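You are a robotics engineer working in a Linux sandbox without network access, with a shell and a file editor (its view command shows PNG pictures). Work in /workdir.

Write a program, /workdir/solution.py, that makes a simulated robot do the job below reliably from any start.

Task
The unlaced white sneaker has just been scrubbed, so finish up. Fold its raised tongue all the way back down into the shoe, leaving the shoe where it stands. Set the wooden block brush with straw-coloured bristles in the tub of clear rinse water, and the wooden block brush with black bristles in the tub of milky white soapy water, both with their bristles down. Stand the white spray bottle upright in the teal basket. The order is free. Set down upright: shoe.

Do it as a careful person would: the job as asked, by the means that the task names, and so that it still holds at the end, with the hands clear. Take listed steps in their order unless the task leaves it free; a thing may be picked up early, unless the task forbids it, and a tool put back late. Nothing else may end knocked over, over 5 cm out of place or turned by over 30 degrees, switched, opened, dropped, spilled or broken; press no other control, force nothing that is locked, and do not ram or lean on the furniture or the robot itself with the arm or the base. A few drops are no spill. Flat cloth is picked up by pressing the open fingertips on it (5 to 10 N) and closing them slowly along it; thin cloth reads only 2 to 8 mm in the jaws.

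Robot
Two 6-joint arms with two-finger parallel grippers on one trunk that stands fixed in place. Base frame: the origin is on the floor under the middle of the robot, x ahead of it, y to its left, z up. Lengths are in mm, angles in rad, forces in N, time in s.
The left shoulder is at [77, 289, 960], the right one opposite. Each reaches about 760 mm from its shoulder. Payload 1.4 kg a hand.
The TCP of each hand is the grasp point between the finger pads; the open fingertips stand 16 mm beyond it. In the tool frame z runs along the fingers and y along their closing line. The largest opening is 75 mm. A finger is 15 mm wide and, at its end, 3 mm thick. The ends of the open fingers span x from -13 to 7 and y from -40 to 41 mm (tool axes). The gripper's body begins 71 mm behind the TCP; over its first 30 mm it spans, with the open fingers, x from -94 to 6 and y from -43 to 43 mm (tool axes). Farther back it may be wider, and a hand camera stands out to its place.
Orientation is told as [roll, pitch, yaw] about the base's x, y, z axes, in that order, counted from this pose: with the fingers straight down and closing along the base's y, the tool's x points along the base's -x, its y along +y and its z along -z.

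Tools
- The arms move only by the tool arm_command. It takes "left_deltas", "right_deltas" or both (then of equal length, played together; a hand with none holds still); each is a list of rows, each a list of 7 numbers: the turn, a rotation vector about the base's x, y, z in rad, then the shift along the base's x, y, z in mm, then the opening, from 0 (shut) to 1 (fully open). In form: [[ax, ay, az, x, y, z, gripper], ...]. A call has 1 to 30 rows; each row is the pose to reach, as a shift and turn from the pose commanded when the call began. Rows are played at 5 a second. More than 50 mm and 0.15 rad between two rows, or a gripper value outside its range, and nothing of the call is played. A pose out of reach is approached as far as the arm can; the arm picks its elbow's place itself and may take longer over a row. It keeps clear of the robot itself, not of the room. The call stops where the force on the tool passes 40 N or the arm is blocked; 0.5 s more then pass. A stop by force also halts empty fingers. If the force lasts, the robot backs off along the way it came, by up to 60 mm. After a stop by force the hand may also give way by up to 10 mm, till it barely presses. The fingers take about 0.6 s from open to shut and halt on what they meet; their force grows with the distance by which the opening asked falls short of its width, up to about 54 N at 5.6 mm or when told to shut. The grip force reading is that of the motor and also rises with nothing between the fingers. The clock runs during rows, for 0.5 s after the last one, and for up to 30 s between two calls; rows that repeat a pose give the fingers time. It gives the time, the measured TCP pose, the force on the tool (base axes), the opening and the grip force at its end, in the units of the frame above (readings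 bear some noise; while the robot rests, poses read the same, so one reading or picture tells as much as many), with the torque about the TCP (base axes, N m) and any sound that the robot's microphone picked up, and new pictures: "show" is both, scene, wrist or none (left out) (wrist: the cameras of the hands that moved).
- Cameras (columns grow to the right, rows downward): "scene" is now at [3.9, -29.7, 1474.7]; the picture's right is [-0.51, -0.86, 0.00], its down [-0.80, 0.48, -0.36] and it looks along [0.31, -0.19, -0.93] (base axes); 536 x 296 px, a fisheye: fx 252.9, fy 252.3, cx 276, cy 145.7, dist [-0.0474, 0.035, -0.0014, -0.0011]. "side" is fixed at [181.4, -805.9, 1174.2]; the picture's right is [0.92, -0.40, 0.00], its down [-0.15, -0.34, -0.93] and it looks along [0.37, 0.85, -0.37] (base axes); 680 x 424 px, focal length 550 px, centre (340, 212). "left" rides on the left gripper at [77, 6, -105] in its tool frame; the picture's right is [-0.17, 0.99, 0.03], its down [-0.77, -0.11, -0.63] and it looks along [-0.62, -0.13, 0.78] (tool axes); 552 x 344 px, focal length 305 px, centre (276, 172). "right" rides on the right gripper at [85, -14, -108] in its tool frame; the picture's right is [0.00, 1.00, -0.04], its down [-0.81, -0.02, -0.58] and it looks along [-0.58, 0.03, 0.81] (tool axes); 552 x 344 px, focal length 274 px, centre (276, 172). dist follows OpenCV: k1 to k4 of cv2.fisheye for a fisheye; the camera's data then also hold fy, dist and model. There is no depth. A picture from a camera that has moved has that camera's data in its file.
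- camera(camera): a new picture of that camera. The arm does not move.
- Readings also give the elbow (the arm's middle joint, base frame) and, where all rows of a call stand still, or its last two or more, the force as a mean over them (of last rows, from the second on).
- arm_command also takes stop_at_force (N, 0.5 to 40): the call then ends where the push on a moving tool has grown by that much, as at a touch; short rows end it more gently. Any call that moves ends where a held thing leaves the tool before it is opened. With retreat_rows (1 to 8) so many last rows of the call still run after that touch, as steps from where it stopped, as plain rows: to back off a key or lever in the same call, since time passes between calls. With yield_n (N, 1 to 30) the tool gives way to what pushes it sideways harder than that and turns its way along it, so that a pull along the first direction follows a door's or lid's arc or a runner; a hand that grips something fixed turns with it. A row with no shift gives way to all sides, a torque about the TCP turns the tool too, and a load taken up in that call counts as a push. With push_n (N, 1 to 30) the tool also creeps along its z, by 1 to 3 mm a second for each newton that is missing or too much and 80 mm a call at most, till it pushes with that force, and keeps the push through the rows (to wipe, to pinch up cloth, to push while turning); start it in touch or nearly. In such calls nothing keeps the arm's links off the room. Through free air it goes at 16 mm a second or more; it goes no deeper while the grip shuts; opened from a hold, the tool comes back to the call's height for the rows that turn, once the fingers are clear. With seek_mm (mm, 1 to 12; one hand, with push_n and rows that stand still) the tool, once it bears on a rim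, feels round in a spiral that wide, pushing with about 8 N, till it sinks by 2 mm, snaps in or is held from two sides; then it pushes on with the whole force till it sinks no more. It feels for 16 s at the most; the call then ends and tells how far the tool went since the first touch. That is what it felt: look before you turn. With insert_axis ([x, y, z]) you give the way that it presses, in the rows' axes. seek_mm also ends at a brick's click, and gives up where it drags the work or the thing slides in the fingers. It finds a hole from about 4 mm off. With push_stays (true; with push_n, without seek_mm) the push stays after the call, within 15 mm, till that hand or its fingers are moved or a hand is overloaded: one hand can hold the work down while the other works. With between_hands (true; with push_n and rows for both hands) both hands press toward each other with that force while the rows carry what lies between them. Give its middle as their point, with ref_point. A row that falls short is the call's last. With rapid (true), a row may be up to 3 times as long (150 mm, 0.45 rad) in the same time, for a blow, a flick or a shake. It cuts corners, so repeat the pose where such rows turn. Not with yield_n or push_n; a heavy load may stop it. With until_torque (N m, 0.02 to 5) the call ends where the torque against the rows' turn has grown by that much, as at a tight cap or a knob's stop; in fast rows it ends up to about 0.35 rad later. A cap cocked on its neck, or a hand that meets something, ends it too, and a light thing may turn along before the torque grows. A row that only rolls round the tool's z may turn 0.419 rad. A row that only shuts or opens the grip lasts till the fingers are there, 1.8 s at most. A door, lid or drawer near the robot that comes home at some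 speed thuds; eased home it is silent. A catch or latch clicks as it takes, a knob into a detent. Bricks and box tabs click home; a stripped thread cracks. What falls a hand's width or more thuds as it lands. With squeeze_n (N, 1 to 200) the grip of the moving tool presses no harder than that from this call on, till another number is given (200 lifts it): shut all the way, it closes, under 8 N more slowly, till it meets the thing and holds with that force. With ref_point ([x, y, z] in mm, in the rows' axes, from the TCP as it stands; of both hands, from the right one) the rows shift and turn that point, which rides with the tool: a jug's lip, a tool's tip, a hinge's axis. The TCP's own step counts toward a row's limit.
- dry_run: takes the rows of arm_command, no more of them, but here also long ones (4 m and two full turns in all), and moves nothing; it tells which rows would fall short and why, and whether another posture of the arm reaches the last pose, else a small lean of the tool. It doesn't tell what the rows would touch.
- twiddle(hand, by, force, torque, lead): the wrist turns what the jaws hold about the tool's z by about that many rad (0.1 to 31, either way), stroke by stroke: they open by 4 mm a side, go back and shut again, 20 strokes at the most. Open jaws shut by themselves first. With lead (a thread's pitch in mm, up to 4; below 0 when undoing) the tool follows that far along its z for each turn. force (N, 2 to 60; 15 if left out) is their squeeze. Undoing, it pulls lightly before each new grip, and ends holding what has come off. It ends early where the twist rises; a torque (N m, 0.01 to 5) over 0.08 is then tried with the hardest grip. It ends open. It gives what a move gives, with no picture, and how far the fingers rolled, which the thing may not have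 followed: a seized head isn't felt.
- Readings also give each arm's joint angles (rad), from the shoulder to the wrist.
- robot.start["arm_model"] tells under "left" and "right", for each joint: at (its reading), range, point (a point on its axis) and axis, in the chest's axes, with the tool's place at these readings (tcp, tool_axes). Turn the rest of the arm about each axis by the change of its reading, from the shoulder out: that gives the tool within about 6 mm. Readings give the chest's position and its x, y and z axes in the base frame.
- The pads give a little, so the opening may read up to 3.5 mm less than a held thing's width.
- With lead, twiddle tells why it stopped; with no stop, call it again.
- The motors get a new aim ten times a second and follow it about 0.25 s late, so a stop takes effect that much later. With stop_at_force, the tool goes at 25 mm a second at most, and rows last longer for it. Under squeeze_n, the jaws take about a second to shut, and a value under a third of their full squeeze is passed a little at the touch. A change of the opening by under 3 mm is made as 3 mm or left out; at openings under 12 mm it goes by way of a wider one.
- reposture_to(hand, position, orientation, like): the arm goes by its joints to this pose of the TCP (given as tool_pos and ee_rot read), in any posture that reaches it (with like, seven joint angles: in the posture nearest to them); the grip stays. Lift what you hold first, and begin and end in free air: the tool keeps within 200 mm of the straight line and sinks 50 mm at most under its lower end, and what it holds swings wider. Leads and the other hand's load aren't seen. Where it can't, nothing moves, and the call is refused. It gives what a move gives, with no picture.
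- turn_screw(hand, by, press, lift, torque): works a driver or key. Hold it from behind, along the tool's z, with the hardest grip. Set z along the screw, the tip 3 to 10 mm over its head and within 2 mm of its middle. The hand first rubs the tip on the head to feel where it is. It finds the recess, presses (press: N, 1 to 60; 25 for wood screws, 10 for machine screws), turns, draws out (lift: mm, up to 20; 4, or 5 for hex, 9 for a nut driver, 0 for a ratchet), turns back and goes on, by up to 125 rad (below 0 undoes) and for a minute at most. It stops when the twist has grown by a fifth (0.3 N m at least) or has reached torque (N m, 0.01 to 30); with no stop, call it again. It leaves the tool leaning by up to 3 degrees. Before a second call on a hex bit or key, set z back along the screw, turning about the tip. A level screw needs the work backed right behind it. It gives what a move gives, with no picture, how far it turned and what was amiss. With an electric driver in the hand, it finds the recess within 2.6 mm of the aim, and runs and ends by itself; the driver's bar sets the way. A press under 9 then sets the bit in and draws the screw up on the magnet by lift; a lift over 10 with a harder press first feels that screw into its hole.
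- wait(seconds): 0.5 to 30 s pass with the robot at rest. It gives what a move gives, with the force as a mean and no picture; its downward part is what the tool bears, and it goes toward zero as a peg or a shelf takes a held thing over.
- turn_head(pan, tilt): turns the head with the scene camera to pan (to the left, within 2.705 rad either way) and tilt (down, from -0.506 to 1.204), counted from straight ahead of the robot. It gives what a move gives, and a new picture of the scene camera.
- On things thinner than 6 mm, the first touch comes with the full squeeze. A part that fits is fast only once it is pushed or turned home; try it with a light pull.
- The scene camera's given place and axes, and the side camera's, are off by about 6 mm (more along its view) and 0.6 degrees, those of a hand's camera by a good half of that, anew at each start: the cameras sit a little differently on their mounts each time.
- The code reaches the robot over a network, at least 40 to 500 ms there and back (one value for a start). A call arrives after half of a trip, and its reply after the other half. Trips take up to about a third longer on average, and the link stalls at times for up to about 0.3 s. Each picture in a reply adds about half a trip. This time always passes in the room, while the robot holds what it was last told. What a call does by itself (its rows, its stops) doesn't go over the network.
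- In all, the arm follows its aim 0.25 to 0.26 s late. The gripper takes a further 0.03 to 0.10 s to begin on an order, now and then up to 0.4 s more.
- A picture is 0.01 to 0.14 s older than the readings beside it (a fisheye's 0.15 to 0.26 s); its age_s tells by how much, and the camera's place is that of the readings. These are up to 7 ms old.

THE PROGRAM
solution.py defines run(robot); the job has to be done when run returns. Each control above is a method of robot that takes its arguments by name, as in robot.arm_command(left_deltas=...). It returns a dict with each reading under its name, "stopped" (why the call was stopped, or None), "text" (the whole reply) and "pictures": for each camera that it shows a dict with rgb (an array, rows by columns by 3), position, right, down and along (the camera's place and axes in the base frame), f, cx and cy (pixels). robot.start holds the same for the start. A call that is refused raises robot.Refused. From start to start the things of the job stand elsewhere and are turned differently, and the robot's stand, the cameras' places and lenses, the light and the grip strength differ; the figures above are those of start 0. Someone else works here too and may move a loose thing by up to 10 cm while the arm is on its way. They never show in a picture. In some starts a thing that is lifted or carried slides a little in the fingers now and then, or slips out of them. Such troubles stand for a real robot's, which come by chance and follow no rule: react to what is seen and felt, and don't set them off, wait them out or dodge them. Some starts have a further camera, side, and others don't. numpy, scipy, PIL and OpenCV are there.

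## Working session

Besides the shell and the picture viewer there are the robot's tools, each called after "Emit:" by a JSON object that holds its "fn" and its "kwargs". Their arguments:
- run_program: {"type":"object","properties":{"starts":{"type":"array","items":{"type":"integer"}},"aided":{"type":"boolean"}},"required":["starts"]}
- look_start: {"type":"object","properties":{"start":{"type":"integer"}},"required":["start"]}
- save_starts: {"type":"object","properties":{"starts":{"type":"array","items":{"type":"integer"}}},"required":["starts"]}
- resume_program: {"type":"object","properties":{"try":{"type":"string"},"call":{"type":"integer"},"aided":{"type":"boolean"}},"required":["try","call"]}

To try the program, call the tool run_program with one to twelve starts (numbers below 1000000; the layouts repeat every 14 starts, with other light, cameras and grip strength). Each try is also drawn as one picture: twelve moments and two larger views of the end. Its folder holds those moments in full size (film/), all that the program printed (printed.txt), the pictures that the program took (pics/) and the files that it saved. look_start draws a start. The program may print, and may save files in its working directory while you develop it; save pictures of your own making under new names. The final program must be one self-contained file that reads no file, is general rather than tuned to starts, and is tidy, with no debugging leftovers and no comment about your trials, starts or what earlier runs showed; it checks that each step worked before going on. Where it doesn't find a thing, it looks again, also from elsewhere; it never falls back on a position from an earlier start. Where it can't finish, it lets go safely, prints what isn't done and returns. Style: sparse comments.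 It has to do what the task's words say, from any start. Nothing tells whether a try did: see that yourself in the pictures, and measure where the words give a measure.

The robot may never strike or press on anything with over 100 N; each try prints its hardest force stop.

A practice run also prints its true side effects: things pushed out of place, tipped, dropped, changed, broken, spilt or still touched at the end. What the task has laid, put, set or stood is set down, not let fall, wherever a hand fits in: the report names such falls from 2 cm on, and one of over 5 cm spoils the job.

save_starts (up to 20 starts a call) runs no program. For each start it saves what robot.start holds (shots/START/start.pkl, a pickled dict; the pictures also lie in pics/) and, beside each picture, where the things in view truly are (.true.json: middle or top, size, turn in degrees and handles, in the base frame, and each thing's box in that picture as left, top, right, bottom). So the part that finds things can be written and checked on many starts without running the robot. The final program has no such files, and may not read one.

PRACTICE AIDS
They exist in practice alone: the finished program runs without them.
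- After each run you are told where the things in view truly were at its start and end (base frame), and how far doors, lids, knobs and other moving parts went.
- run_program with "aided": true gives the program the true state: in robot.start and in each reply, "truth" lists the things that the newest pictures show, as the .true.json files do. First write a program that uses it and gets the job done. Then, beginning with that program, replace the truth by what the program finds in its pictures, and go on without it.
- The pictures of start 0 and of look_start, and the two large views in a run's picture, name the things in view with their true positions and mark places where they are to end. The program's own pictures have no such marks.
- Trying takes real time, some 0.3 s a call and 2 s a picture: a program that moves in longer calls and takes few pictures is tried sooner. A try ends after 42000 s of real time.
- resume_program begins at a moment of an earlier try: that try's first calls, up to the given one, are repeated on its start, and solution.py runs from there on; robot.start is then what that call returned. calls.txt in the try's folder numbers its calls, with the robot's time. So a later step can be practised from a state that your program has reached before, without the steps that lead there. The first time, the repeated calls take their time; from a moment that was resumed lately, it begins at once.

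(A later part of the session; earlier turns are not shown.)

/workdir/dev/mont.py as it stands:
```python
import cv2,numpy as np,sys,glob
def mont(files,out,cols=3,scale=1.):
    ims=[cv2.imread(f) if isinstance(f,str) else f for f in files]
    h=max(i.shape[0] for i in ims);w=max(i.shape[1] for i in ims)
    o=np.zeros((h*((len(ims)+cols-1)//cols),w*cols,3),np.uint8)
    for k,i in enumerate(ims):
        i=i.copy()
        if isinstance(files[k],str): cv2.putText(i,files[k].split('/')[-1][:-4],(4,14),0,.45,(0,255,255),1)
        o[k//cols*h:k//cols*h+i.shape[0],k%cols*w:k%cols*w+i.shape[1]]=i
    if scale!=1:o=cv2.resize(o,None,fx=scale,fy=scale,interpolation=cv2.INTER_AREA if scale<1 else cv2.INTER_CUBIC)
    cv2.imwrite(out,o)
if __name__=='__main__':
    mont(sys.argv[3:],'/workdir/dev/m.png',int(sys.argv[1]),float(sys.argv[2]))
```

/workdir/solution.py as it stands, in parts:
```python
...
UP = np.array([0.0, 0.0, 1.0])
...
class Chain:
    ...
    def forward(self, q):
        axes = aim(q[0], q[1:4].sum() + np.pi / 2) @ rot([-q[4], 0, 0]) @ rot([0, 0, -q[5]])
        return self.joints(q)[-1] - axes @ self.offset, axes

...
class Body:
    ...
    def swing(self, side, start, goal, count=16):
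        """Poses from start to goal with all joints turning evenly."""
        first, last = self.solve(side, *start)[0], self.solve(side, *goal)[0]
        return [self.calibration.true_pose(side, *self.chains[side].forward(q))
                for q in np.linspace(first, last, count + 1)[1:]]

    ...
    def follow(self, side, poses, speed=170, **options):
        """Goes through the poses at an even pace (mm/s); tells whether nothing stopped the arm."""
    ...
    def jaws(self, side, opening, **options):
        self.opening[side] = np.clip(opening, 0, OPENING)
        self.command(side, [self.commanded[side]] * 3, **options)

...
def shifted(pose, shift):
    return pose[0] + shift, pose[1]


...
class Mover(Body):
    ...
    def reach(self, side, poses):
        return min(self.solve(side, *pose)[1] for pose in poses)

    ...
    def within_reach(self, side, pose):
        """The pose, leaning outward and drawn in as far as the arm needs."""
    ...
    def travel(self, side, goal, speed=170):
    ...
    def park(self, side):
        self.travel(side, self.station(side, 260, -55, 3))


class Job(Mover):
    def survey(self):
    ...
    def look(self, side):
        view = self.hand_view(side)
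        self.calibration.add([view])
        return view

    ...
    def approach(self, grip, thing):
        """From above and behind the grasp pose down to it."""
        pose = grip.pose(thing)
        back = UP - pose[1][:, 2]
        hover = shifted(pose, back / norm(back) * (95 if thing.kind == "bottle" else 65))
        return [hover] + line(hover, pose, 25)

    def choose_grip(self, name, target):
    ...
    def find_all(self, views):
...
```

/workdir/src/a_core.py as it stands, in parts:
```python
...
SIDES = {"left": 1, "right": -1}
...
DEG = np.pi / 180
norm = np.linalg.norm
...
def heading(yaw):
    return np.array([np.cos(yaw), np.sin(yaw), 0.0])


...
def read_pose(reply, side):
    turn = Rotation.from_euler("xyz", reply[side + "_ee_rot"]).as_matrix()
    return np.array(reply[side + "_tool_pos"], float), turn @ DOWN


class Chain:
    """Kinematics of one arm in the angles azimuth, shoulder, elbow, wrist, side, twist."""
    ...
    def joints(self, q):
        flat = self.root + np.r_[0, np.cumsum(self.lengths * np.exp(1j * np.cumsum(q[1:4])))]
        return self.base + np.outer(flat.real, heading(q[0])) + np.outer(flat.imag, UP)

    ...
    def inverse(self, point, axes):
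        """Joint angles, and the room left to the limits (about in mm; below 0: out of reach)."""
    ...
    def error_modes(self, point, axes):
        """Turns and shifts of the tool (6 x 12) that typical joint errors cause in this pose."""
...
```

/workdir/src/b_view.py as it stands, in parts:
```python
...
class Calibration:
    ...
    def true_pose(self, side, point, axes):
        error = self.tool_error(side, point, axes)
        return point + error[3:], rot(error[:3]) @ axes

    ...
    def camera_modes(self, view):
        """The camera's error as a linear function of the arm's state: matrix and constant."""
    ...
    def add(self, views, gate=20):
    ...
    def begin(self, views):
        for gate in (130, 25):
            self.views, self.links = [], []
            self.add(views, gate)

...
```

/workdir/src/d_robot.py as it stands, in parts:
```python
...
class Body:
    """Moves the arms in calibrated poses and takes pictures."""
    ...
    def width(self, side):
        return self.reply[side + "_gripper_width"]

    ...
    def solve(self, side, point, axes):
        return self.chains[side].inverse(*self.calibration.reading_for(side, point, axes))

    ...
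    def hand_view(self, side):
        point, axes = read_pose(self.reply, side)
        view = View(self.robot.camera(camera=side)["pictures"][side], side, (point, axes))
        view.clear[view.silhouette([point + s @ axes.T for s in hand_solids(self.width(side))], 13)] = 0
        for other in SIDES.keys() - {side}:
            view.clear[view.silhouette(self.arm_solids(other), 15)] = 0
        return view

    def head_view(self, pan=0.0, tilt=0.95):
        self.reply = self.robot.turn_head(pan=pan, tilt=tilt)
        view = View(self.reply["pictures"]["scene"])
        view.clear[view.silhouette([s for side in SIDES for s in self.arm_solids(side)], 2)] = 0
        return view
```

```bash
cd /workdir && grep -E "^grip|#1(0[4-9]|1[0-2]) " runs/007_start10/dbg.txt | cut -c1-150; grep "out of reach" runs/007_start8/dbg.txt | cut -c80-400; grep "^grip" runs/007_start8/dbg.txt
cat > dev/lib.py <<'E'
import glob,pickle,time,sys,os
for _f in sorted(glob.glob('/workdir/src/*.py')): exec(compile(open(_f).read(),_f,'exec'))
np.set_printoptions(precision=1,suppress=True,linewidth=220)
def dbg(*a): pass
sys.path.insert(0,'/workdir/dev')
from mont import mont
NAMES=(('shoe', 'shoe', 'unlaced white sneaker'), ('pale brush', 'brush', 'pale shoe brush'), ('black brush', 'brush', 'black bristle brush'),
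  ('rinse tub', 'tub', 'rinse water box'), ('soapy tub', 'tub', 'soapy water box'), ('bottle', 'bottle', 'shoe cleaner bottle'), ('basket', 'basket', 'teal basket'))
class Fake:
    def __init__(s,start): s.start=start
    def camera(s,**k): return s.r
    turn_head=camera
def load(d):
    """-> body, list of views with .call .truth .reply"""
    L=pickle.load(open(d+'/log.pkl','rb'))
    f=Fake(L[0][2]);b=Body(f);T={}
    for n,kw,r in L[::-1]:
        for t in r.get('truth') or []: T[t['name']]=t
    V=[]
    for i,(n,kw,r) in enumerate(L):
        T=dict(T)
        for t in r.get('truth') or []: T[t['name']]=t
        f.r=r
        if n=='camera' and kw['camera'] in SIDES: v=b.hand_view(kw['camera']);v.w=b.width(v.side);v.grip=b.reply[v.side+'_grip_force']
        elif n=='turn_head': v=b.head_view()
        else:
            if n!='camera': b.reply=r
            continue
        v.call,v.truth=i,T;V.append(v)
    return b,V,L
def table_of(T): return T['unlaced white sneaker']['foot_top_z'][0]
E
cat > dev/t6.py <<'E'
exec(open('/workdir/dev/lib.py').read())
for d in sys.argv[1:]:
    b,V,L=load(d);H=[v for v in V if v.side];c=b.calibration
    z=table_of(V[0].truth)
    c.begin(H[:10]);print(d,'table err',c.table-z)
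    for v in H[10:]:
        if v.grip<5:
            m,k=c.camera_modes(v);pred=m@c.state[c.SLOTS[v.side]]+k;n=len(c.links)
            c.add([v]);e=v.error-pred
            print('  ',v.call,v.side[0],'q',np.round(b.chains[v.side].inverse(*v.tool)[0]/DEG),'links',len(c.links)-n,'rot',e[:3]/DEG,'pos',e[3:],'z %.1f'%(c.table-z))
    last=None
    for i,(n,kw,r) in enumerate(L):
        for h in SIDES:
            if n=='arm_command' and h+'_deltas' in kw and r[h+'_grip_force']>10 and len(kw[h+'_deltas'])>2:
                p0,R0=read_pose(r,h);p,R=c.true_pose(h,p0,R0)
                for t in r['truth']:
                    if t['name'] in('black bristle brush','pale shoe brush','shoe cleaner bottle') and norm(t['centre']-p)<70:
                        if last!=t['name']: print('\n',t['name'][:12],end='');last=t['name']
                        print(np.round((t['centre']-p)@R),end='')
    print()
E
python3 dev/t6.py runs/007_start11 runs/006_start0 runs/007_start12
```

```text
grip bottle 66.83 ('left', np.float64(-0.819), 0) 26.39 93.45 44.17
grip pale brush 45.63 ('right', np.float64(-0.906), 0) 41.06 88.44 22.96
grip black brush 41.56 ('right', np.float64(-0.866), 20) 15.03 36.51 27.56
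grip pale brush 45.63 ('right', np.float64(-0.906), 0) 41.06 88.11 22.96
grip pale brush 45.63 ('right', np.float64(-0.906), 0) 46.79 91.94 22.96
grip black brush 41.91 ('right', np.float64(-0.866), 20) 15.39 37.36 27.56
   #104 r 18 d [-19.   33.  -68.3] at [447.8 -51.4 779.8] F [ 3.7  2.4 -0.9] w 57.80 0.00
   #105 camera right
   #106 r 9 d [  7.2 -14.8 -65.9] at [456.  -55.7 742.5] F [-2.   1.1  8.2] w 58.10 0.60
   #107 r 2 d [-0.3 -7.1  0. ] at [456.  -56.1 742.7] F [1.3 5.2 8. ] w 57.80 0.30
   #108 r 2 d [-0.2 -6.8  0. ] at [456.2 -57.3 743.4] F [ 1.   6.1 10.3] w 57.80 0.10
   #109 camera right
   #110 r 3 d [0. 0. 0.] at [453.3 -69.5 742.1] F [-2.5  0.   7.3] w 0.00 9.20
   #111 r 6 d [ 0.2 13.7 38.1] at [456.1 -64.4 759.1] F [-3.5 -3.3  1.2] w 0.00 8.80
   #112 camera right
 0.10 right hand out of reach, approached as far as the arm can: row 1 (row 1: the arm would meet the robot's body; short by 3.0 mm and 0.0 rad)
grip bottle 67.33 ('left', np.float64(-0.819), 0) 60.45 77.98 44.67
grip pale brush 47.25 ('right', np.float64(-0.906), 11) 18.40 120.96 26.08
grip black brush 51.33 ('right', np.float64(-0.906), 0) 59.15 115.98 28.67
grip black brush 51.33 ('right', np.float64(-0.906), 0) 62.04 115.13 28.67
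grip pale brush 47.25 ('right', np.float64(-0.906), 11) 18.40 122.58 26.08
runs/007_start11 table err -3.503151593839334
   30 l q [  2.  74. -54. -88.  -1.  -0.] links 5 rot [-0.1 -0.   0.4] pos [ 1.3 -1.2 -1. ] z -3.7
   32 l q [-31.  80. -75. -94.  -1.  -0.] links 4 rot [ 0.2 -0.3  0.1] pos [-0.3 -1.6 -1.5] z -2.5
   34 l q [ -32.  122. -119.  -56.   -1.   -1.] links 3 rot [ 0.  -0.1 -0.1] pos [-1.8  0.3 -0.9] z -0.7
   36 l q [ -32.  110. -134.  -29.   -1.   -1.] links 3 rot [ 0.1 -0.  -0.2] pos [-0.6 -1.  -0.4] z -0.1
   55 l q [  2.  72. -54. -85.  -1.  -1.] links 4 rot [-0.2  0.  -0. ] pos [ 1.4 -1.6 -0.6] z -0.3
   59 l q [ -9.  66. -54. -90. -16.  63.] links 7 rot [0.2 0.  0.1] pos [ 0.9  1.8 -1.9] z 0.1
   67 l q [ -9.  62. -49. -89. -32. -96.] links 3 rot [ 0.2  0.  -0.1] pos [-2.8 -3.4 -1.5] z -1.6
   71 r q [ 25.  57. -52. -70. -21.  45.] links 7 rot [-0.2  0.4 -0.2] pos [ 2.3 -1.8 -4.2] z -2.9
   73 r q [ 29.  55. -53. -88.  -1.  -4.] links 7 rot [-0.2 -0.1 -0.2] pos [ 0.9 -2.6  1.2] z -3.3
   75 r q [  30.   76. -103.  -37.   -5.  -13.] links 6 rot [-0.3 -0.1 -0.2] pos [-1.2 -1.3 -1.7] z -2.8
   77 r q [ 39.  64. -84. -42.  -8. -20.] links 5 rot [-0.2  0.  -0.1] pos [ 1.1 -2.5 -0.9] z -3.2
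   80 r q [ 38.  54. -86. -31.  -8. -20.] links 2 rot [-0.1  0.   0.2] pos [ 0.1  0.1 -0.3] z -3.1
   97 r q [ -7.  57. -61. -61.  21. -69.] links 6 rot [0.  0.4 0.1] pos [ 0.2  1.7 -0.8] z -3.8
   101 r q [ 10.  48. -35. -77.  20. -53.] links 6 rot [-0.2  0.2 -0.1] pos [ 1.  -1.1  1. ] z -3.4
   103 r q [ -2.  69. -76. -81.  -0.  -4.] links 9 rot [ 0.2 -0.2  0.1] pos [-0.6  1.   0.2] z -3.6
   105 r q [ -11.   86. -113.  -45.   25.   53.] links 5 rot [-0.4 -0.5  0.2] pos [-0.4  2.4 -1.8] z -4.3
   108 r q [  -9.   76. -119.  -27.   25.   51.] links 0 rot [-0. -0.  0.] pos [-0.  0. -0.] z -4.3
   125 r q [  9.  50. -48. -67.  20. -70.] links 7 rot [-0.1  0.2  0.2] pos [-0.1  0.6 -0.9] z -4.4

 shoe cleaner[15.  5. 25.][16.  4. 25.][16. -0. 20.][13. -1. 22.]
 black bristl[ 0. -1.  7.][ 1. -0.  7.][4. 4. 5.][0. 3. 6.]
 pale shoe br[ 4. -6.  6.][ 5. -7.  7.][11.  2.  4.][8. 2. 3.]
runs/006_start0 table err 1.7891644864246246
   30 l q [  1.  38. -24. -81. -20.  49.] links 4 rot [0.1 0.3 0.1] pos [-0.9  2.1 -1.6] z 1.7
   32 l q [-11.  32. -21. -97. -18.  44.] links 6 rot [ 0.1 -0.1  0.1] pos [-0.1  1.2 -0.2] z 1.9
   34 l q [-16.  59. -75. -48. -31. -48.] links 6 rot [ 0.4 -0.3  0.1] pos [-0.5  0.9 -1.2] z 2.8
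   37 l q [-19.  48. -78. -31. -31. -45.] links 0 rot [-0. -0.  0.] pos [-0.  0. -0.] z 2.8
   56 l q [-27.  41. -36. -70.  20. -67.] links 6 rot [0.2 0.2 0.1] pos [-0.1  2.  -1.5] z 1.3
   60 l q [-42.  47. -42. -79.   9. -90.] links 6 rot [ 0.  -0.2  0.1] pos [0.4 1.3 2. ] z 1.2
   68 l q [ -19.   47.  -48.  -68.  -29. -112.] links 6 rot [ 0.3 -0.3 -0.1] pos [-1.7 -2.3 -1. ] z -0.6
   73 r q [ -2.  38. -28. -83.   4.   1.] links 7 rot [-0.   0.4 -0.2] pos [-1.4 -1.6 -4.2] z -0.7
   75 r q [  1.  54. -71. -77.   3.   2.] links 6 rot [-0.3 -0.   0.1] pos [-0.5 -0.8 -2.2] z -0.7
   77 r q [  -5.   64. -104.  -41.   25.   60.] links 7 rot [ 0.  -0.2  0.3] pos [-2.4  0.8 -0.4] z -1.2
   80 r q [  -4.   53. -106.  -27.   25.   58.] links 1 rot [-0.  -0.3  0.1] pos [-0.4 -1.   1.5] z -1.6
   97 r q [ -2.  32. -23. -83.   3.   1.] links 6 rot [-0.1  0.4 -0.2] pos [ 0.4  1.  -3.8] z -1.5
   101 r q [ -2.  37. -36. -71.  23. -49.] links 7 rot [-0.1  0.5 -0.1] pos [-2.3  0.5 -2.6] z -1.6
   103 r q [ 35.  36. -37. -91.   4.   1.] links 7 rot [ 0.1 -0.2  0.1] pos [1.3 3.4 0.1] z -0.6
   105 r q [  46.   38.  -59.  -80.  -30. -105.] links 1 rot [ 0.  -0.3  0.3] pos [ 4.   1.4 -0.1] z -0.2
   109 r q [  44.   33.  -65.  -67.  -31. -102.] links 0 rot [-0. -0.  0.] pos [ 0. -0. -0.] z -0.2
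   126 r q [ -3.  37. -45. -61.  25. -66.] links 8 rot [0.  0.6 0.1] pos [-2.4  3.3 -1.8] z -1.0

 shoe cleaner[22.  3. 26.][23.  2. 27.][21.  1. 27.][20.  1. 27.]
 pale shoe br[3. 2. 5.][3. 3. 5.][ 2. -1.  2.][ 1. -2.  6.]
 black bristl[-2.  6. 11.][-3.  6. 12.][-7.  4. 10.][-7.  5.  9.]
runs/007_start12 table err 6.199629229997299
   30 l q [ -1.  50. -41. -81.  -9.  12.] links 9 rot [ 0.1 -0.   0. ] pos [0.2 2.1 0.7] z 6.3
   32 l q [ -5.  63. -75. -75.   2.  -0.] links 6 rot [-0.1  0.1  0.1] pos [-0.2  0.1  1.5] z 5.6
   34 l q [  -5.   96. -128.  -20.    4.   -1.] links 4 rot [0.2 0.1 0.1] pos [ 2.  -0.6 -0.6] z 5.4
   37 l q [  -5.   72. -131.    8.    4.   -1.] links 6 rot [ 0. -0. -0.] pos [ 0.6  0.2 -0.1] z 5.4
   56 l q [-21.  36. -23. -91.  16. -32.] links 8 rot [-0.   0.6 -0.4] pos [-2.6  0.4 -6.8] z 4.0
   60 l q [-18.  34. -22. -93. -14.  43.] links 8 rot [ 0.3  0.6 -0.4] pos [-5.7 -1.4 -0.3] z 1.8
   68 l q [-17.  40. -34. -82. -25. -71.] links 6 rot [ 0.4  0.1 -0.1] pos [-0.9 -0.6  0.1] z 1.4
   72 r q [  5.  44. -53. -58.  21. -49.] links 9 rot [0.  0.2 0.1] pos [ 1.7 -2.4 -0.2] z 2.3
   74 r q [ 28.  33. -37. -85.   1.   1.] links 9 rot [-0.1  0.1 -0.1] pos [-1.   0.7 -1.3] z 2.2
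   76 r q [ 25.  54. -97. -20.  15.  27.] links 5 rot [-0.3 -0.1  0.3] pos [-2.1  3.2  0.5] z 1.0
   78 r q [ 25.  42. -94. -11.  15.  27.] links 2 rot [-0.1 -0.2  0.2] pos [-0.4 -0.6  1.1] z 0.5
   95 r q [  5.  42. -59. -50.  22. -65.] links 7 rot [0.  0.4 0.1] pos [ 0.6  1.3 -0.4] z 0.4
   99 r q [ -3.  38. -33. -81.  13. -12.] links 7 rot [-0.   0.1 -0.1] pos [ 1.1 -0.8 -0.5] z 0.4
   101 r q [-10.  60. -88. -63.   1.   1.] links 5 rot [ 0.1 -0.3  0.1] pos [ 1.6 -0.1 -0.1] z 1.3
   103 r q [ -19.   60. -103.  -51.   25.  104.] links 3 rot [-0.3 -0.3  0.3] pos [-0.9  0.6 -0.2] z 0.8
   106 r q [ -16.   49. -106.  -36.   25.  101.] links 1 rot [-0.1 -0.2  0. ] pos [ 0.2 -0.4  0.2] z 1.0
   124 r q [ 14.  33. -31. -79. -11.  15.] links 6 rot [ 0.1  0.  -0.2] pos [-1.   0.3 -1.7] z 0.8

 shoe cleaner[19.  1. 26.][19. -0. 26.][23.  6. 24.][22.  7. 24.]
 black bristl[ 8. -3.  9.][ 8. -2. 10.][7. 2. 8.][6. 2. 8.]
 pale shoe br[ 4. -4.  9.][ 3. -3. 10.][-1.  0.  9.][-1.  0.  9.]
```

```bash
cd /workdir && cat > dev/x1.py <<'E'

def run(robot):
    job = Job(robot)
    job.survey()
    rng = np.random.default_rng(1)
    for name, target in (("pale brush", "rinse tub"), ("bottle", "basket")):
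        for _ in range(3):
            thing = job.things[name]
            _, grip = job.choose_grip(name, target)
            side = grip.side
            way = job.approach(grip, thing)
            job.travel(side, way[0]); job.look(side); job.find_all([])
            if norm(job.things[name].foot - thing.foot) < 4: break
        job.follow(side, way[1:-1] + [shifted(way[-1], -3 * UP)], 60)
        job.hand_view(side)
        job.jaws(side, 0, squeeze_n=200)
        job.follow(side, [shifted(way[-1], 120 * UP)], 70)
        job.things.pop(name)
        n = 0
        while n < 45:
            q = rng.uniform([-50, 20, -125, -88, -40, -110], [50, 110, -25, 10, 40, 110]) * DEG
            q[0] = -SIDES[side] * rng.uniform(-10, 50) * DEG
            pose = job.chains[side].forward(q)
            if not (job.table + 250 < pose[0][2] < job.table + 420 and 300 < pose[0][0] < 720): continue
            if job.reach(side, [pose]) < 6: continue
            path = job.swing(side, job.pose(side), pose)
            if n and min(p[0][2] for p in path) < job.table + 240: continue
            if not n: path = [job.within_reach(side, shifted(job.pose(side), 110 * UP))]
            job.follow(side, path, 200); n += 1
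        job.park(side)
E
cat $(ls src/*.py) dev/x1.py dev/harness.py > solution.py
```

```text
(no output)
```

Emit:
{"fn": "run_program", "kwargs": {"starts": [0,6,11,12], "aided": true}}

```text
start 0: the program crashed; ended at 420 s after 132 calls; force stops 0; side effects: cleaner tipped; scrub brush is still touched; cleaner was dropped, not set down; shoe cleaner bottle was let fall 91 cm into its place; picture: runs/008_start0/film.png
truly, at the start (base frame, mm): sneaker tongue middle [507.0, -7.0, 830.0], turned to 96.9 degrees (shut 0.0, open 115.0); pale shoe brush middle [418.0, -286.0, 721.0], turned -123.0 degrees; rinse box top [632.0, -304.0, 708.0], turned -111.0 degrees; black bristle brush middle [407.0, -46.0, 720.0], turned -56.0 degrees; suds box top [662.0, -164.0, 708.0], turned -81.0 degrees; shoe cleaner bottle middle [507.0, 78.0, 772.0], turned 17.0 degrees; shoe cleaner spray button middle [507.0, 78.0, 860.0], slid to -0.0 (shut 0.0, open 5.0); shoe cleaner spray top middle [507.0, 78.0, 837.0], turned 17.0 degrees; unlaced white sneaker middle [591.0, -17.0, 756.0], turned 173.0 degrees; teal basket middle [661.0, 161.0, 763.0], turned -78.0 degrees; soapy water box middle [662.0, -164.0, 731.0], turned -81.0 degrees
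truly, at the end (base frame, mm): sneaker tongue middle [500.0, -7.0, 825.0], turned to 104.8 degrees (shut 0.0, open 115.0); pale shoe brush middle [195.0, -516.0, 1001.0], turned 125.0 degrees; rinse box top [632.0, -304.0, 708.0], turned -111.0 degrees; black bristle brush middle [407.0, -46.0, 720.0], turned -56.0 degrees; suds box top [662.0, -164.0, 708.0], turned -81.0 degrees; shoe cleaner bottle middle [540.0, 521.0, 22.0], turned 129.0 degrees; teal basket middle [659.0, 163.0, 763.0], turned -79.0 degrees
truly, parts that move: sneaker tongue turns from 0 (shut) to 115 (open) degrees: 96.9 at the start, 96.9 to 104.8 on the way, 104.8 at the end; shoe cleaner spray button slides from 0 (shut) to 5 (open) mm: -0 at the start, -0 to -0 on the way, -0 at the end
Traceback (most recent call last):
  File "solution.py", line 874, in run
    try: _run(Recorder(robot))
         ~~~~^^^^^^^^^^^^^^^^^
  File "solution.py", line 845, in run
    job.park(side)
    ~~~~~~~~^^^^^^
  File "solution.py", line 573, in park
    self.travel(side, self.station(side, 260, -55, 3))
    ~~~~~~~~~~~^^^^^^^^^^^^^^^^^^^^^^^^^^^^^^^^^^^^^^^
  File "solution.py", line 566, in travel
    raise Trouble("the arm was stopped: %s" % self.reply["stopped"])
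<run_path>.Trouble: the arm was stopped: stopped in row 22 (left hand): the held thing left the tool; the commanded pose is now the measured one

start 6: the program ran to its end; ended at 431 s after 135 calls; force stops 0; side effects: scrub brush tipped; cleaner is still touched; scrub brush is still touched; picture: runs/008_start6/film.png
truly, at the start (base frame, mm): sneaker tongue middle [546.0, 3.0, 806.0], turned to 96.0 degrees (shut 0.0, open 115.0); pale shoe brush middle [512.0, -282.0, 701.0], turned 149.0 degrees; rinse box top [670.0, -89.0, 688.0], turned -73.0 degrees; black bristle brush middle [444.0, -129.0, 701.0], turned 24.0 degrees; suds box top [667.0, -224.0, 688.0], turned -89.0 degrees; shoe cleaner bottle middle [424.0, 117.0, 749.0], turned -28.0 degrees; shoe cleaner spray button middle [424.0, 117.0, 834.0], slid to -0.0 (shut 0.0, open 5.0); shoe cleaner spray top middle [424.0, 117.0, 812.0], turned -28.0 degrees; teal basket middle [518.0, 242.0, 740.0], turned 176.0 degrees; soapy water box middle [667.0, -224.0, 713.0], turned -89.0 degrees; unlaced white sneaker middle [605.0, 58.0, 734.0], turned -137.0 degrees; rinse water box middle [670.0, -89.0, 713.0], turned -73.0 degrees
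truly, at the end (base frame, mm): sneaker tongue middle [546.0, 3.0, 806.0], turned to 96.0 degrees (shut 0.0, open 115.0); pale shoe brush middle [207.0, -508.0, 1006.0], turned 127.0 degrees; rinse box top [670.0, -89.0, 688.0], turned -73.0 degrees; black bristle brush middle [444.0, -129.0, 701.0], turned 24.0 degrees; suds box top [667.0, -224.0, 688.0], turned -89.0 degrees; shoe cleaner bottle middle [189.0, 511.0, 988.0], turned 104.0 degrees; basket top [518.0, 242.0, 688.0], turned 176.0 degrees; shoe cleaner spray top middle [206.0, 539.0, 1041.0], turned 104.0 degrees; shoe cleaner spray button middle [212.0, 548.0, 1060.0], slid to -0.0 (shut 0.0, open 5.0)
truly, parts that move: sneaker tongue turns from 0 (shut) to 115 (open) degrees: 96 at the start, 96 to 96 on the way, 96 at the end; shoe cleaner spray button slides from 0 (shut) to 5 (open) mm: -0 at the start, -0 to -0 on the way, -0 at the end

start 11: the program ran to its end; ended at 446 s after 132 calls; force stops 0; side effects: cleaner is still touched; scrub brush is still touched; picture: runs/008_start11/film.png
truly, at the start (base frame, mm): sneaker tongue middle [413.0, 117.0, 901.0], turned to 113.5 degrees (shut 0.0, open 115.0); pale shoe brush middle [376.0, -313.0, 798.0], turned 49.0 degrees; rinse box top [599.0, -61.0, 782.0], turned -89.0 degrees; black bristle brush middle [395.0, -116.0, 795.0], turned 19.0 degrees; suds box top [613.0, -212.0, 781.0], turned -84.0 degrees; shoe cleaner bottle middle [289.0, 159.0, 851.0], turned -91.0 degrees; basket top [503.0, 315.0, 781.0], turned -171.0 degrees; shoe cleaner spray top middle [289.0, 159.0, 922.0], turned -91.0 degrees; shoe cleaner spray button middle [289.0, 159.0, 947.0], slid to -0.0 (shut 0.0, open 6.0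); teal basket middle [503.0, 315.0, 839.0], turned -171.0 degrees; soapy water box middle [613.0, -212.0, 807.0], turned -84.0 degrees; black trainer middle [656.0, -436.0, 833.0], turned 99.0 degrees; rinse water box middle [599.0, -61.0, 813.0], turned -89.0 degrees; unlaced white sneaker middle [520.0, 96.0, 833.0], turned 169.0 degrees; black trainer middle [767.0, -421.0, 833.0], turned 97.0 degrees
truly, at the end (base frame, mm): sneaker tongue middle [413.0, 117.0, 901.0], turned to 113.5 degrees (shut 0.0, open 115.0); pale shoe brush middle [209.0, -494.0, 1014.0], turned -54.0 degrees; rinse box top [599.0, -61.0, 782.0], turned -89.0 degrees; black bristle brush middle [395.0, -116.0, 795.0], turned 19.0 degrees; suds box top [613.0, -212.0, 781.0], turned -84.0 degrees; shoe cleaner bottle middle [206.0, 497.0, 998.0], turned -8.0 degrees; basket top [503.0, 315.0, 781.0], turned -171.0 degrees; shoe cleaner spray top middle [227.0, 528.0, 1059.0], turned -8.0 degrees; shoe cleaner spray button middle [234.0, 539.0, 1080.0], slid to -0.0 (shut 0.0, open 6.0); teal basket middle [503.0, 315.0, 839.0], turned -171.0 degrees
truly, parts that move: sneaker tongue turns from 0 (shut) to 115 (open) degrees: 113.5 at the start, 113.5 to 113.5 on the way, 113.5 at the end; shoe cleaner spray button slides from 0 (shut) to 6 (open) mm: -0 at the start, -0 to -0 on the way, -0 at the end

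start 12: the program ran to its end; ended at 418 s after 133 calls; force stops 0; side effects: cleaner tipped; scrub brush is still touched; cleaner was dropped, not set down; picture: runs/008_start12/film.png
truly, at the start (base frame, mm): sneaker tongue middle [471.0, 34.0, 798.0], turned to 92.6 degrees (shut 0.0, open 115.0); pale shoe brush middle [378.0, -358.0, 692.0], turned 83.0 degrees; rinse box top [598.0, -244.0, 679.0], turned -98.0 degrees; black bristle brush middle [453.0, -89.0, 692.0], turned -126.0 degrees; suds box top [626.0, -99.0, 679.0], turned -96.0 degrees; shoe cleaner bottle middle [401.0, 282.0, 740.0], turned 104.0 degrees; shoe cleaner spray button middle [401.0, 282.0, 825.0], slid to -0.0 (shut 0.0, open 5.0); shoe cleaner spray top middle [401.0, 282.0, 803.0], turned 104.0 degrees; unlaced white sneaker middle [548.0, 35.0, 725.0], turned -179.0 degrees; teal basket middle [563.0, 215.0, 731.0], turned -82.0 degrees; rinse water box middle [598.0, -244.0, 704.0], turned -98.0 degrees; soapy water box middle [626.0, -99.0, 704.0], turned -96.0 degrees
truly, at the end (base frame, mm): sneaker tongue middle [471.0, 34.0, 798.0], turned to 92.6 degrees (shut 0.0, open 115.0); pale shoe brush middle [209.0, -513.0, 1004.0], turned -54.0 degrees; rinse box top [598.0, -244.0, 679.0], turned -98.0 degrees; black bristle brush middle [453.0, -89.0, 692.0], turned -126.0 degrees; suds box top [626.0, -99.0, 679.0], turned -96.0 degrees; shoe cleaner bottle middle [629.0, 642.0, 18.0], turned -80.0 degrees
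truly, parts that move: sneaker tongue turns from 0 (shut) to 115 (open) degrees: 92.6 at the start, 92.6 to 92.6 on the way, 92.6 at the end; shoe cleaner spray button slides from 0 (shut) to 5 (open) mm: -0 at the start, -0 to -0 on the way, -0 at the end; sliding clamp jaw slides from 7 (shut) to -112 (open) mm: -0 at the start, -0 to -0 on the way, -0 at the end
```

```bash
cd /workdir && grep -h -E "left the tool|out of reach" runs/008*/dbg.txt | cut -c1-220; cat > dev/t7.py <<'E'
exec(open('/workdir/dev/lib.py').read())
D={}
for d in sorted(glob.glob('runs/008*')):
    L=pickle.load(open(d+'/log.pkl','rb'))
    for h,name in(('right','pale shoe brush'),('left','shoe cleaner bottle')):
        ch=Chain(L[0][2],h);S=[]
        for n,kw,r in L:
            if n=='arm_command' and h+'_deltas' in kw and r[h+'_grip_force']>10:
                for t in r['truth']:
                    if t['name']==name:
                        p,R=read_pose(r,h);S.append((p,R,ch.inverse(p,R)[0],np.array(t['centre']),t['tilt'],t['yaw'],r[h+'_gripper_width'],r[h+'_grip_force']))
        D[d,h]=ch,S
        print(d,h,len(S))
        if h=='left' or '11' in d: print(np.array([np.r_[(s[3]-s[0])@s[1],s[6],s[7]] for s in S]).T.round().astype(int))
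pickle.dump({k:(v[0].__dict__,v[1]) for k,v in D.items()},open('dev/held.pkl','wb'))
E
python3 dev/t7.py
```

```text
   #132 l 30 d [-354.   667.7  -35.9] at [473.3 460.7 999.6] F [-0.6  0.9 -0.3] w 0.00 39.20 heard: thud, thud stopped in row 22 (left hand): the held thing left the tool; the commanded pose is now the measured one
<run_path>.Trouble: the arm was stopped: stopped in row 22 (left hand): the held thing left the tool; the commanded pose is now the measured one
   #103 l 22 d [ 56.8 259.9  62.9] at [ 672.2  495.3 1042.3] F [-1.1  0.1  0.1] w 0.00 39.10 heard: thud stopped in row 21 (left hand): the held thing left the tool; the commanded pose is now the measured one
runs/008_start0 right 48
runs/008_start0 left 48
[[ 25  25  26  25  27  25  24  21  22  25  26  20  25  22  25  24  21  20  24  23  25  23  27  20  28  28  27  25  29  28  28  27  29  26  24  28  26  29  25  26  23  24  24  23  21  23  26 438]
 [  0  -1   0  -4  -1  -1   1   2   2   3   2   3   2   1  -5  -3   5  -2   2   1   1  -1   0   3  -2   2   0  -2   0   0  -4  -2  -1   1   6  -1   0   3   1  -1   6  -6   0   5   4   3  -6  21]
 [ 32  33  33  34  34  33  33  34  35  33  33  36  36  36  33  34  37  36  35  35  36  36  36  37  35  36  35  35  34  34  36  37  35  35  41  37  38  41  41  39  41  47  46  49  49  49  48 878]
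 [ 47  47  47  47  47  47  47  47  47  47  47  47  46  46  46  46  46  46  46  46  46  46  46  46  46  46  46  46  46  46  46  46  46  46  46  46  46  46  46  46  46  46  46  46  46  46  46   0]
 [ 54  54  54  54  52  52  52  52  52  52  53  52  51  50  50  50  51  49  48  49  48  49  49  48  48  48  48  48  48  48  48  48  48  49  48  48  48  48  48  48  48  48  48  48  48  48  48  39]]
runs/008_start11 right 48
[[ 14  15  14  21  20  10   9  12  21  23  21  23  16  29  26  22  20  25   8  16  10   4  20  14   6  22  19  21  17  31  18  12  22  17  26   8  15  28  27  20  25   7  12  23   8   2  22  23]
 [  1   0   1   0  -8  -6   5 -12  -4  -3  -7  -2   0   2   5   6   6  -6 -16   3 -16 -15 -17   3   4   0   1   3 -15   1   3 -12  -9  -5  -6 -15  -9 -12   2 -12  -2   0 -10  -9   2  -7  -3   7]
 [  8  10  10  12  11   8  11  16   7  11  11  10  12   8   9  11  14  12  14  13  15  12  14   9  12   8  11  12  13  12  10  15  12  11  11  15   9   9  13  15  11  13  12  11  13  10  11   7]
 [ 37  37  37  37  37  37  37  37  37  37  37  37  37  37  37  37  37  37  37  37  37  37  37  37  37  37  37  37  37  37  37  37  37  37  37  37  37  37  37  37  37  37  37  37  37  37  37  37]
 [ 56  56  56  56  56  56  56  56  56  56  56  56  56  56  56  56  56  56  56  56  56  56  56  56  56  56  56  56  55  56  56  56  57  56  56  56  56  56  55  56  56  56  56  56  56  56  56  56]]
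runs/008_start11 left 48
[[ 22  23  23  15  25  30  25  25  15  22  18  23  16  12  15  13  14  25  24  21  22  25  30  20  24  22  17  20  24  21  18  27  14  23  21  16  25  24  26  18  23  24  26  19  14  17  17  22]
 [  3   3   2  -6  -3  -6  -5  -1   6   4   6  -7   7   8  -3   5  -6   5  -3   6  -3  -1  -2  -3  -7 -10   7  -9  -3  -7   9  -6   7   2  11   5   5 -13  -2   5  -7  -6  -2  -8   8   2   3  -5]
 [ 26  27  26  28  26  25  28  28  30  26  30  24  30  32  25  30  26  26  25  28  27  25  27  25  27  28  30  29  25  28  31  27  30  27  29  29  27  28  27  28  25  26  26  28  30  28  28  25]
 [ 51  51  51  51  51  51  51  51  51  51  51  51  51  51  51  51  51  51  51  51  51  51  51  51  51  51  51  51  51  51  51  51  51  51  51  51  51  51  51  51  51  51  51  51  51  51  51  51]
 [ 56  56  56  55  56  56  57  56  56  56  56  56  55  56  56  56  56  56  56  56  55  56  56  56  56  56  56  56  56  56  56  56  56  56  56  56  56  56  56  56  56  56  56  56  56  56  56  55]]
runs/008_start12 right 48
runs/008_start12 left 49
[[  31   32   31   37   32   30   29   36   41   31   28   18   29   37   28   16   29   21  935  544  499 -752 -152 -155  714  109  939   23  825 1002  602  493  792  743 -503 1054  837  318 -219  421  826 -382  408
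   919  433  117  703  292 -227]
 [  -3   -2   -3    0   -5  -17  -15   -3    1   -2    6    8   14    6    5   14   16    0 -417  944 -923 1040    7   13  554 -529  764  408 -540  571 -392 -768  790  235  835 -470  494  410 -236 -498  182  414 -488
  -198  127   98  435 -889 -314]
 [  27   29   30   37   33   42   37   36   37   26   27   29   31   28   33   23   42   31  128  369  398  247 1043 1043  565  917  -97 1024  534  204  865  649  106  663  549  293  653  966  910 1013  694  971  913
   607  908 1068  712  620 1030]
 [  44   44   44   44   44   44   44   44   44   44   44   44   44   44   44   44   44   44    0    0    0    0    0    0    0    0    0    0    0    0    0    0    0    0    0    0    0    0    0    0    0    0    0
     0    0    0    0    0    0]
 [  56   56   56   56   56   57   56   55   55   55   55   55   55   55   56   55   55   55   39   39   38   39   39   39   39   39   39   39   39   39   39   39   39   39   39   39   39   39   39   38   39   39   39
    39   39   38   39   39   38]]
runs/008_start6 right 48
runs/008_start6 left 49
[[ 14  15  14  13  16  15  15  18  22  23  24  17  21  26  26  22  15  18  17  30  11  11  21  12  22  10  13   9  15  19  25  11  17  22  22   8  11  27  18  15  18  20  15  16  13  17  20  17  12]
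 [  1  -1  -2   5   5   1  -4   1  -5  -2 -10  -9  -3  -4  -9   0  11  -2   6  -2   3   4   5 -12  -4   0  -9  -1   6  -3  -6   0  -9  -6   0  -1   1  -5  -1   0   0  -2  -1   0   2  -4  -4  -3  13]
 [ 29  30  31  19  19  22  23  31  27  26  18  25  22  38  23  26  23  36  19  23  25  25  19  22  21  22  28  24  31  32  19  26  21  25  28  25  21  28  22  29  25  24  30  23  22  23  33  23  33]
 [ 45  45  45  45  45  45  45  45  45  45  45  45  45  45  45  45  45  45  45  45  45  45  45  45  45  45  45  45  45  45  45  45  45  45  45  45  45  45  45  45  45  45  45  45  45  45  45  45  45]
 [ 51  51  51  51  52  51  50  51  51  51  51  51  51  52  51  51  51  51  51  51  51  51  52  51  51  50  51  51  51  51  51  50  51  51  51  51  51  51  51  51  51  51  51  51  52  51  51  51  51]]
```

```bash
cd /workdir && cat > dev/t8.py <<'E'
exec(open('/workdir/dev/lib.py').read())
np.set_printoptions(precision=2)
D=pickle.load(open('dev/held.pkl','rb'))
for k,(cd,S) in D.items():
    ch=Chain.__new__(Chain);ch.__dict__=cd
    S=[s for s in S if s[6]>10][2:]
    if k==('runs/008_start0','left'): S=S[:28]
    A={n:[] for n in 'c joints tcprot base sag links old'.split()};y=[]
    for p,R,q,c,*_ in S:
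        J=ch.joints(q);pitch=heading(q[0]+np.pi/2);side=np.cross(pitch,R[:,2]);side/=norm(side)
        ax=[UP,pitch,pitch,pitch,side,R[:,2]];pts=np.vstack([ch.base,J,J[-1]])
        Jc=np.cross(ax,c-pts).T*DEG
        A['c'].append(R);A['joints'].append(Jc);A['base'].append(np.eye(3))
        A['tcprot'].append(np.cross([pitch,side],c-p).T*DEG)
        com=p+R@[-40,0,-120];tq=np.array([np.cross(com-pt,-UP)@a for a,pt in zip(ax,pts)])/[1,400,300,100,100,10]
        A['sag'].append((Jc*tq)[:,1:5])
        dl=np.diff(J,axis=0);A['links'].append(np.c_[(dl/norm(dl,axis=1)[:,None]).T,pitch])
        m=ch.error_modes(p,R);A['old'].append((m[3:]+np.cross(m[:3].T,c-p).T)[:,:9])
        y.append(c-p)
    y=np.hstack(y);A={n:np.vstack(a) for n,a in A.items()}
    print(k,len(S))
    for sel in (['c'],['c','joints'],['c','joints','base'],['c','joints','sag'],['c','joints','links'],['c','joints','base','sag','links']):
        M=np.hstack([A[n] for n in sel]);reg=np.r_[np.zeros(3),np.ones(M.shape[1]-3)*.1]
        x=np.linalg.solve(M.T@M+np.diag(reg**2),M.T@y);r=y-M@x
        print('   ',sel,'rms %.2f'%r.std(),x[3:] if len(sel)<5 else '')
E
python3 dev/t8.py
```

```text
('runs/008_start0', 'right') 46
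    ['c'] rms 5.64 []
    ['c', 'joints'] rms 3.28 [ 1.48 -1.26  0.72 -1.26  3.23  1.27]
    ['c', 'joints', 'base'] rms 1.36 [  0.66   0.27  -0.14  -2.93   3.36  -0.52 -13.15   4.9    2.46]
    ['c', 'joints', 'sag'] rms 2.97 [ 1.67 -3.16  6.27 -3.11  3.89  3.52  1.54 -4.81  2.18 -2.28]
    ['c', 'joints', 'links'] rms 2.69 [ 1.09 -0.21  0.03 -2.38  4.27 -1.65  0.52 -7.11 -4.03  6.01]
    ['c', 'joints', 'base', 'sag', 'links'] rms 1.31 
('runs/008_start0', 'left') 28
    ['c'] rms 1.99 []
    ['c', 'joints'] rms 1.33 [ 0.05  0.3  -0.04  0.39 -0.02 -2.17]
    ['c', 'joints', 'base'] rms 1.17 [ 0.   -0.01 -0.08  0.9  -0.11 -0.41  2.55 -0.94 -2.22]
    ['c', 'joints', 'sag'] rms 1.30 [ 0.01  0.24 -1.2   0.58 -0.08 -1.35 -0.05  1.06 -0.05  1.1 ]
    ['c', 'joints', 'links'] rms 1.30 [-0.02  0.17  0.    0.55 -0.06  0.96 -0.22  0.77  0.83  0.29]
    ['c', 'joints', 'base', 'sag', 'links'] rms 1.09 
('runs/008_start11', 'right') 46
    ['c'] rms 5.37 []
    ['c', 'joints'] rms 2.72 [-0.26  1.4  -0.78  1.58 -0.13 -3.3 ]
    ['c', 'joints', 'base'] rms 0.80 [-0.46 -0.2   0.43  2.49 -0.47  3.13 11.14  3.74 -2.41]
    ['c', 'joints', 'sag'] rms 2.53 [-0.39  2.34 -4.08  2.84 -0.43 -2.1  -0.88  2.42 -0.34  4.66]
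    ['c', 'joints', 'links'] rms 2.29 [-0.76  0.38  0.23  2.07 -0.37 -0.15  1.19  4.33  5.8   3.19]
    ['c', 'joints', 'base', 'sag', 'links'] rms 0.72 
('runs/008_start11', 'left') 46
    ['c'] rms 4.16 []
    ['c', 'joints'] rms 1.64 [-0.07  0.85 -0.43  1.15 -0.66 -0.19]
    ['c', 'joints', 'base'] rms 1.02 [ -0.     0.16   0.05   1.52  -0.92 -11.62   5.3   -1.87  -1.57]
    ['c', 'joints', 'sag'] rms 1.61 [-0.09  0.91 -1.43  1.42 -0.75 -0.76 -0.13  0.82 -0.1   1.92]
    ['c', 'joints', 'links'] rms 1.55 [ 0.03  0.52 -0.03  1.23 -0.76 -3.06  0.81  1.44  1.92 -0.88]
    ['c', 'joints', 'base', 'sag', 'links'] rms 0.90 
('runs/008_start12', 'right') 46
    ['c'] rms 1.23 []
    ['c', 'joints'] rms 1.01 [ 0.26 -0.12  0.43 -0.25  0.84  0.57]
    ['c', 'joints', 'base'] rms 0.96 [ 0.22  0.04  0.15 -0.23  0.82 -5.59 -1.48 -0.   -0.56]
    ['c', 'joints', 'sag'] rms 0.93 [ 0.27 -1.07  1.37 -0.77  0.9   1.06  0.54 -0.69  0.88  1.14]
    ['c', 'joints', 'links'] rms 0.96 [ 0.23  0.05  0.35 -0.42  0.98 -0.38  0.18 -1.03 -0.82  0.73]
    ['c', 'joints', 'base', 'sag', 'links'] rms 0.89 
('runs/008_start12', 'left') 16
    ['c'] rms 7.14 []
    ['c', 'joints'] rms 3.18 [ 1.5   1.23 -0.59  1.97  2.97 -3.33]
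    ['c', 'joints', 'base'] rms 1.59 [  0.7   -0.28   1.43   3.06   1.17 -17.83  16.92   0.12   1.92]
    ['c', 'joints', 'sag'] rms 3.01 [ 1.25  0.62 -6.73  2.44  2.43 -4.43 -0.17  5.58  0.78  6.34]
    ['c', 'joints', 'links'] rms 3.10 [ 0.92  0.8  -0.09  2.15  2.45 -4.07  0.35  2.86 -0.04  4.32]
    ['c', 'joints', 'base', 'sag', 'links'] rms 1.29 
('runs/008_start6', 'right') 46
    ['c'] rms 2.14 []
    ['c', 'joints'] rms 1.51 [-0.57 -0.61  1.19 -1.23 -0.8   1.72]
    ['c', 'joints', 'base'] rms 0.99 [ -0.43   0.19   0.53  -1.36  -0.76 -14.45  -4.38  -3.     1.97]
    ['c', 'joints', 'sag'] rms 1.31 [-0.52 -1.89  4.2  -2.26 -0.64 -3.74  0.94 -2.57  1.39 -0.26]
    ['c', 'joints', 'links'] rms 1.30 [-0.29 -0.13  0.83 -1.52 -0.68 -1.05  0.5  -2.85 -1.7  -2.21]
    ['c', 'joints', 'base', 'sag', 'links'] rms 0.92 
('runs/008_start6', 'left') 47
    ['c'] rms 4.75 []
    ['c', 'joints'] rms 3.77 [-0.63 -0.74  1.05 -1.64 -0.14 -3.66]
    ['c', 'joints', 'base'] rms 1.50 [  0.38   0.81  -0.18  -3.56   0.09  12.09 -15.71  -2.89   4.54]
    ['c', 'joints', 'sag'] rms 3.12 [-0.6  -5.16  7.19 -3.82  0.03 -2.09  2.93 -4.61  2.01  2.28]
    ['c', 'joints', 'links'] rms 3.09 [ 0.06  0.3   0.18 -2.86  0.34 -1.18  1.53 -9.91 -0.29 -4.78]
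    ['c', 'joints', 'base', 'sag', 'links'] rms 1.18 
```

```bash
cd /workdir && cat > dev/t8.py <<'E'
exec(open('/workdir/dev/lib.py').read())
np.set_printoptions(precision=2)
D=pickle.load(open('dev/held.pkl','rb'))
def jac(ch,q,R,c):
    J=ch.joints(q);pitch=heading(q[0]+np.pi/2);side=np.cross(pitch,R[:,2]);side/=norm(side)
    ax=[UP,pitch,pitch,pitch,side,R[:,2]];pts=np.vstack([ch.base,J,J[-1]])
    return np.cross(ax,c-pts).T*DEG,ax,pts
for k,(cd,S) in D.items():
    ch=Chain.__new__(Chain);ch.__dict__=cd
    st=pickle.load(open('shots/%s/start.pkl'%k[0].split('start')[1],'rb'));p0,R0=read_pose(st,k[1]);J0=jac(ch,ch.inverse(p0,R0)[0],R0,p0)[0]
    S=[s for s in S if s[6]>10][2:]
    if k==('runs/008_start0','left'): S=S[:28]
    M=[];y=[]
    for p,R,q,c,*_ in S:
        Jc,ax,pts=jac(ch,q,R,c)
        com=p+R@[-40,0,-120];tq=np.array([np.cross(com-pt,-UP)@a for a,pt in zip(ax,pts)])/[1,400,300,100,100,10]
        M.append(np.c_[R,Jc-J0,np.eye(3),(Jc*tq)[:,1:5]]);y.append(c-p)
    M=np.vstack(M);y=np.hstack(y)
    for sb,ss in((.01,.001),(5,.001),(5,.5)):
        sd=np.r_[[99]*3,1,1,1,3,3,3,[sb]*3,[ss]*4]
        x=np.linalg.solve(M.T@M+np.diag(sd**-2.),M.T@y);print(k[0][-7:],k[1][0],'rms %.2f'%(y-M@x).std(),x[3:9],x[9:12],x[12:])
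print(ch.offset,ch.lengths)
E
python3 dev/t8.py
```

```text
_start0 r rms 1.45 [ 0.59  0.18 -0.1  -2.62  3.34 -5.46] [0. 0. 0.] [ 0. -0. -0.  0.]
_start0 r rms 1.36 [ 0.65  0.27 -0.13 -2.93  3.36 -0.79] [ 1.12  4.54 -1.63] [0. 0. 0. 0.]
_start0 r rms 1.32 [ 0.65 -0.68  0.18 -3.13  3.44 -1.34] [ 1.    3.8  -0.24] [ 0.5  -0.08  0.2   0.33]
_start0 l rms 1.21 [ 0.03  0.09  0.15  0.87 -0.12 -1.78] [-0. -0. -0.] [0. 0. 0. 0.]
_start0 l rms 1.17 [ 0.   -0.01 -0.07  0.9  -0.11 -0.32] [-0.22  0.92 -1.34] [ 0.  0. -0.  0.]
_start0 l rms 1.13 [-0.   -0.85  0.02  0.89 -0.1  -0.57] [-0.46  0.97  0.25] [ 0.43 -0.    0.03  0.14]
start11 r rms 0.99 [-0.15 -0.15 -0.06  3.12 -0.45 -3.02] [-0.  0. -0.] [ 0.  0.  0. -0.]
start11 r rms 0.80 [-0.43 -0.19  0.42  2.51 -0.47  2.23] [-1.4   4.05 -0.97] [ 0.  0.  0. -0.]
start11 r rms 0.74 [-0.42 -0.87  0.62  2.16 -0.46  1.77] [0.31 3.91 1.03] [0.36 0.08 0.17 0.1 ]
start11 l rms 1.20 [-0.23  0.39 -0.84  2.46 -0.77 -0.91] [-0. -0. -0.] [ 0.  0.  0. -0.]
start11 l rms 1.04 [-0.09  0.18  0.02  1.56 -0.85 -6.03] [-1.73 -4.03 -1.19] [ 0.  0.  0. -0.]
start11 l rms 0.94 [-0.11 -0.88  0.45  1.09 -0.91 -6.44] [-0.11 -4.48 -0.17] [ 0.58 -0.06  0.33  0.26]
start12 r rms 1.10 [0.24 0.13 0.12 0.04 0.88 2.  ] [-0.  0. -0.] [ 0.  0.  0. -0.]
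start12 r rms 0.96 [ 0.21  0.04  0.15 -0.23  0.83 -1.08] [-0.54 -1.78 -1.86] [ 0.  0.  0. -0.]
start12 r rms 0.91 [ 0.22 -0.68  0.38 -0.5   0.89 -0.5 ] [-0.03 -1.15  0.04] [ 0.36 -0.03  0.38  0.33]
start12 l rms 1.66 [  0.75  -0.21   1.11   3.08   1.67 -13.14] [0. 0. 0.] [ 0. -0. -0.  0.]
start12 l rms 1.66 [ 0.58 -0.12  0.98  3.24  1.54 -9.58] [ 0.72  2.91 -0.18] [ 0.  0. -0.  0.]
start12 l rms 1.58 [ 0.66 -1.52  1.02  3.21  1.68 -9.38] [1.08 2.45 2.7 ] [ 0.78 -0.04  0.08  0.07]
_start6 r rms 1.16 [-0.28  0.17  0.58 -1.24 -0.73  3.32] [-0. -0. -0.] [0. 0. 0. 0.]
_start6 r rms 1.02 [-0.38  0.08  0.62 -1.4  -0.73 -4.46] [-0.73 -5.58 -1.65] [0. 0. 0. 0.]
_start6 r rms 0.99 [-0.37 -0.57  0.96 -1.62 -0.69 -4.39] [-1.03 -5.62 -0.93] [ 0.35 -0.2   0.31  0.32]
_start6 l rms 1.57 [ 0.44  1.01  0.04 -3.73  0.08 12.82] [-0.  0. -0.] [0. 0. 0. 0.]
_start6 l rms 1.50 [ 0.34  0.8  -0.14 -3.55  0.12  9.34] [-1.15 -2.28 -1.2 ] [ 0. -0. -0.  0.]
_start6 l rms 1.23 [ 0.31 -1.59  0.75 -3.71  0.12 10.03] [-3.6   0.09  2.48] [ 1.35 -0.48  0.14  0.92]
[ -44.02   -0.   -166.27] [264.03 252.23  74.02]
```

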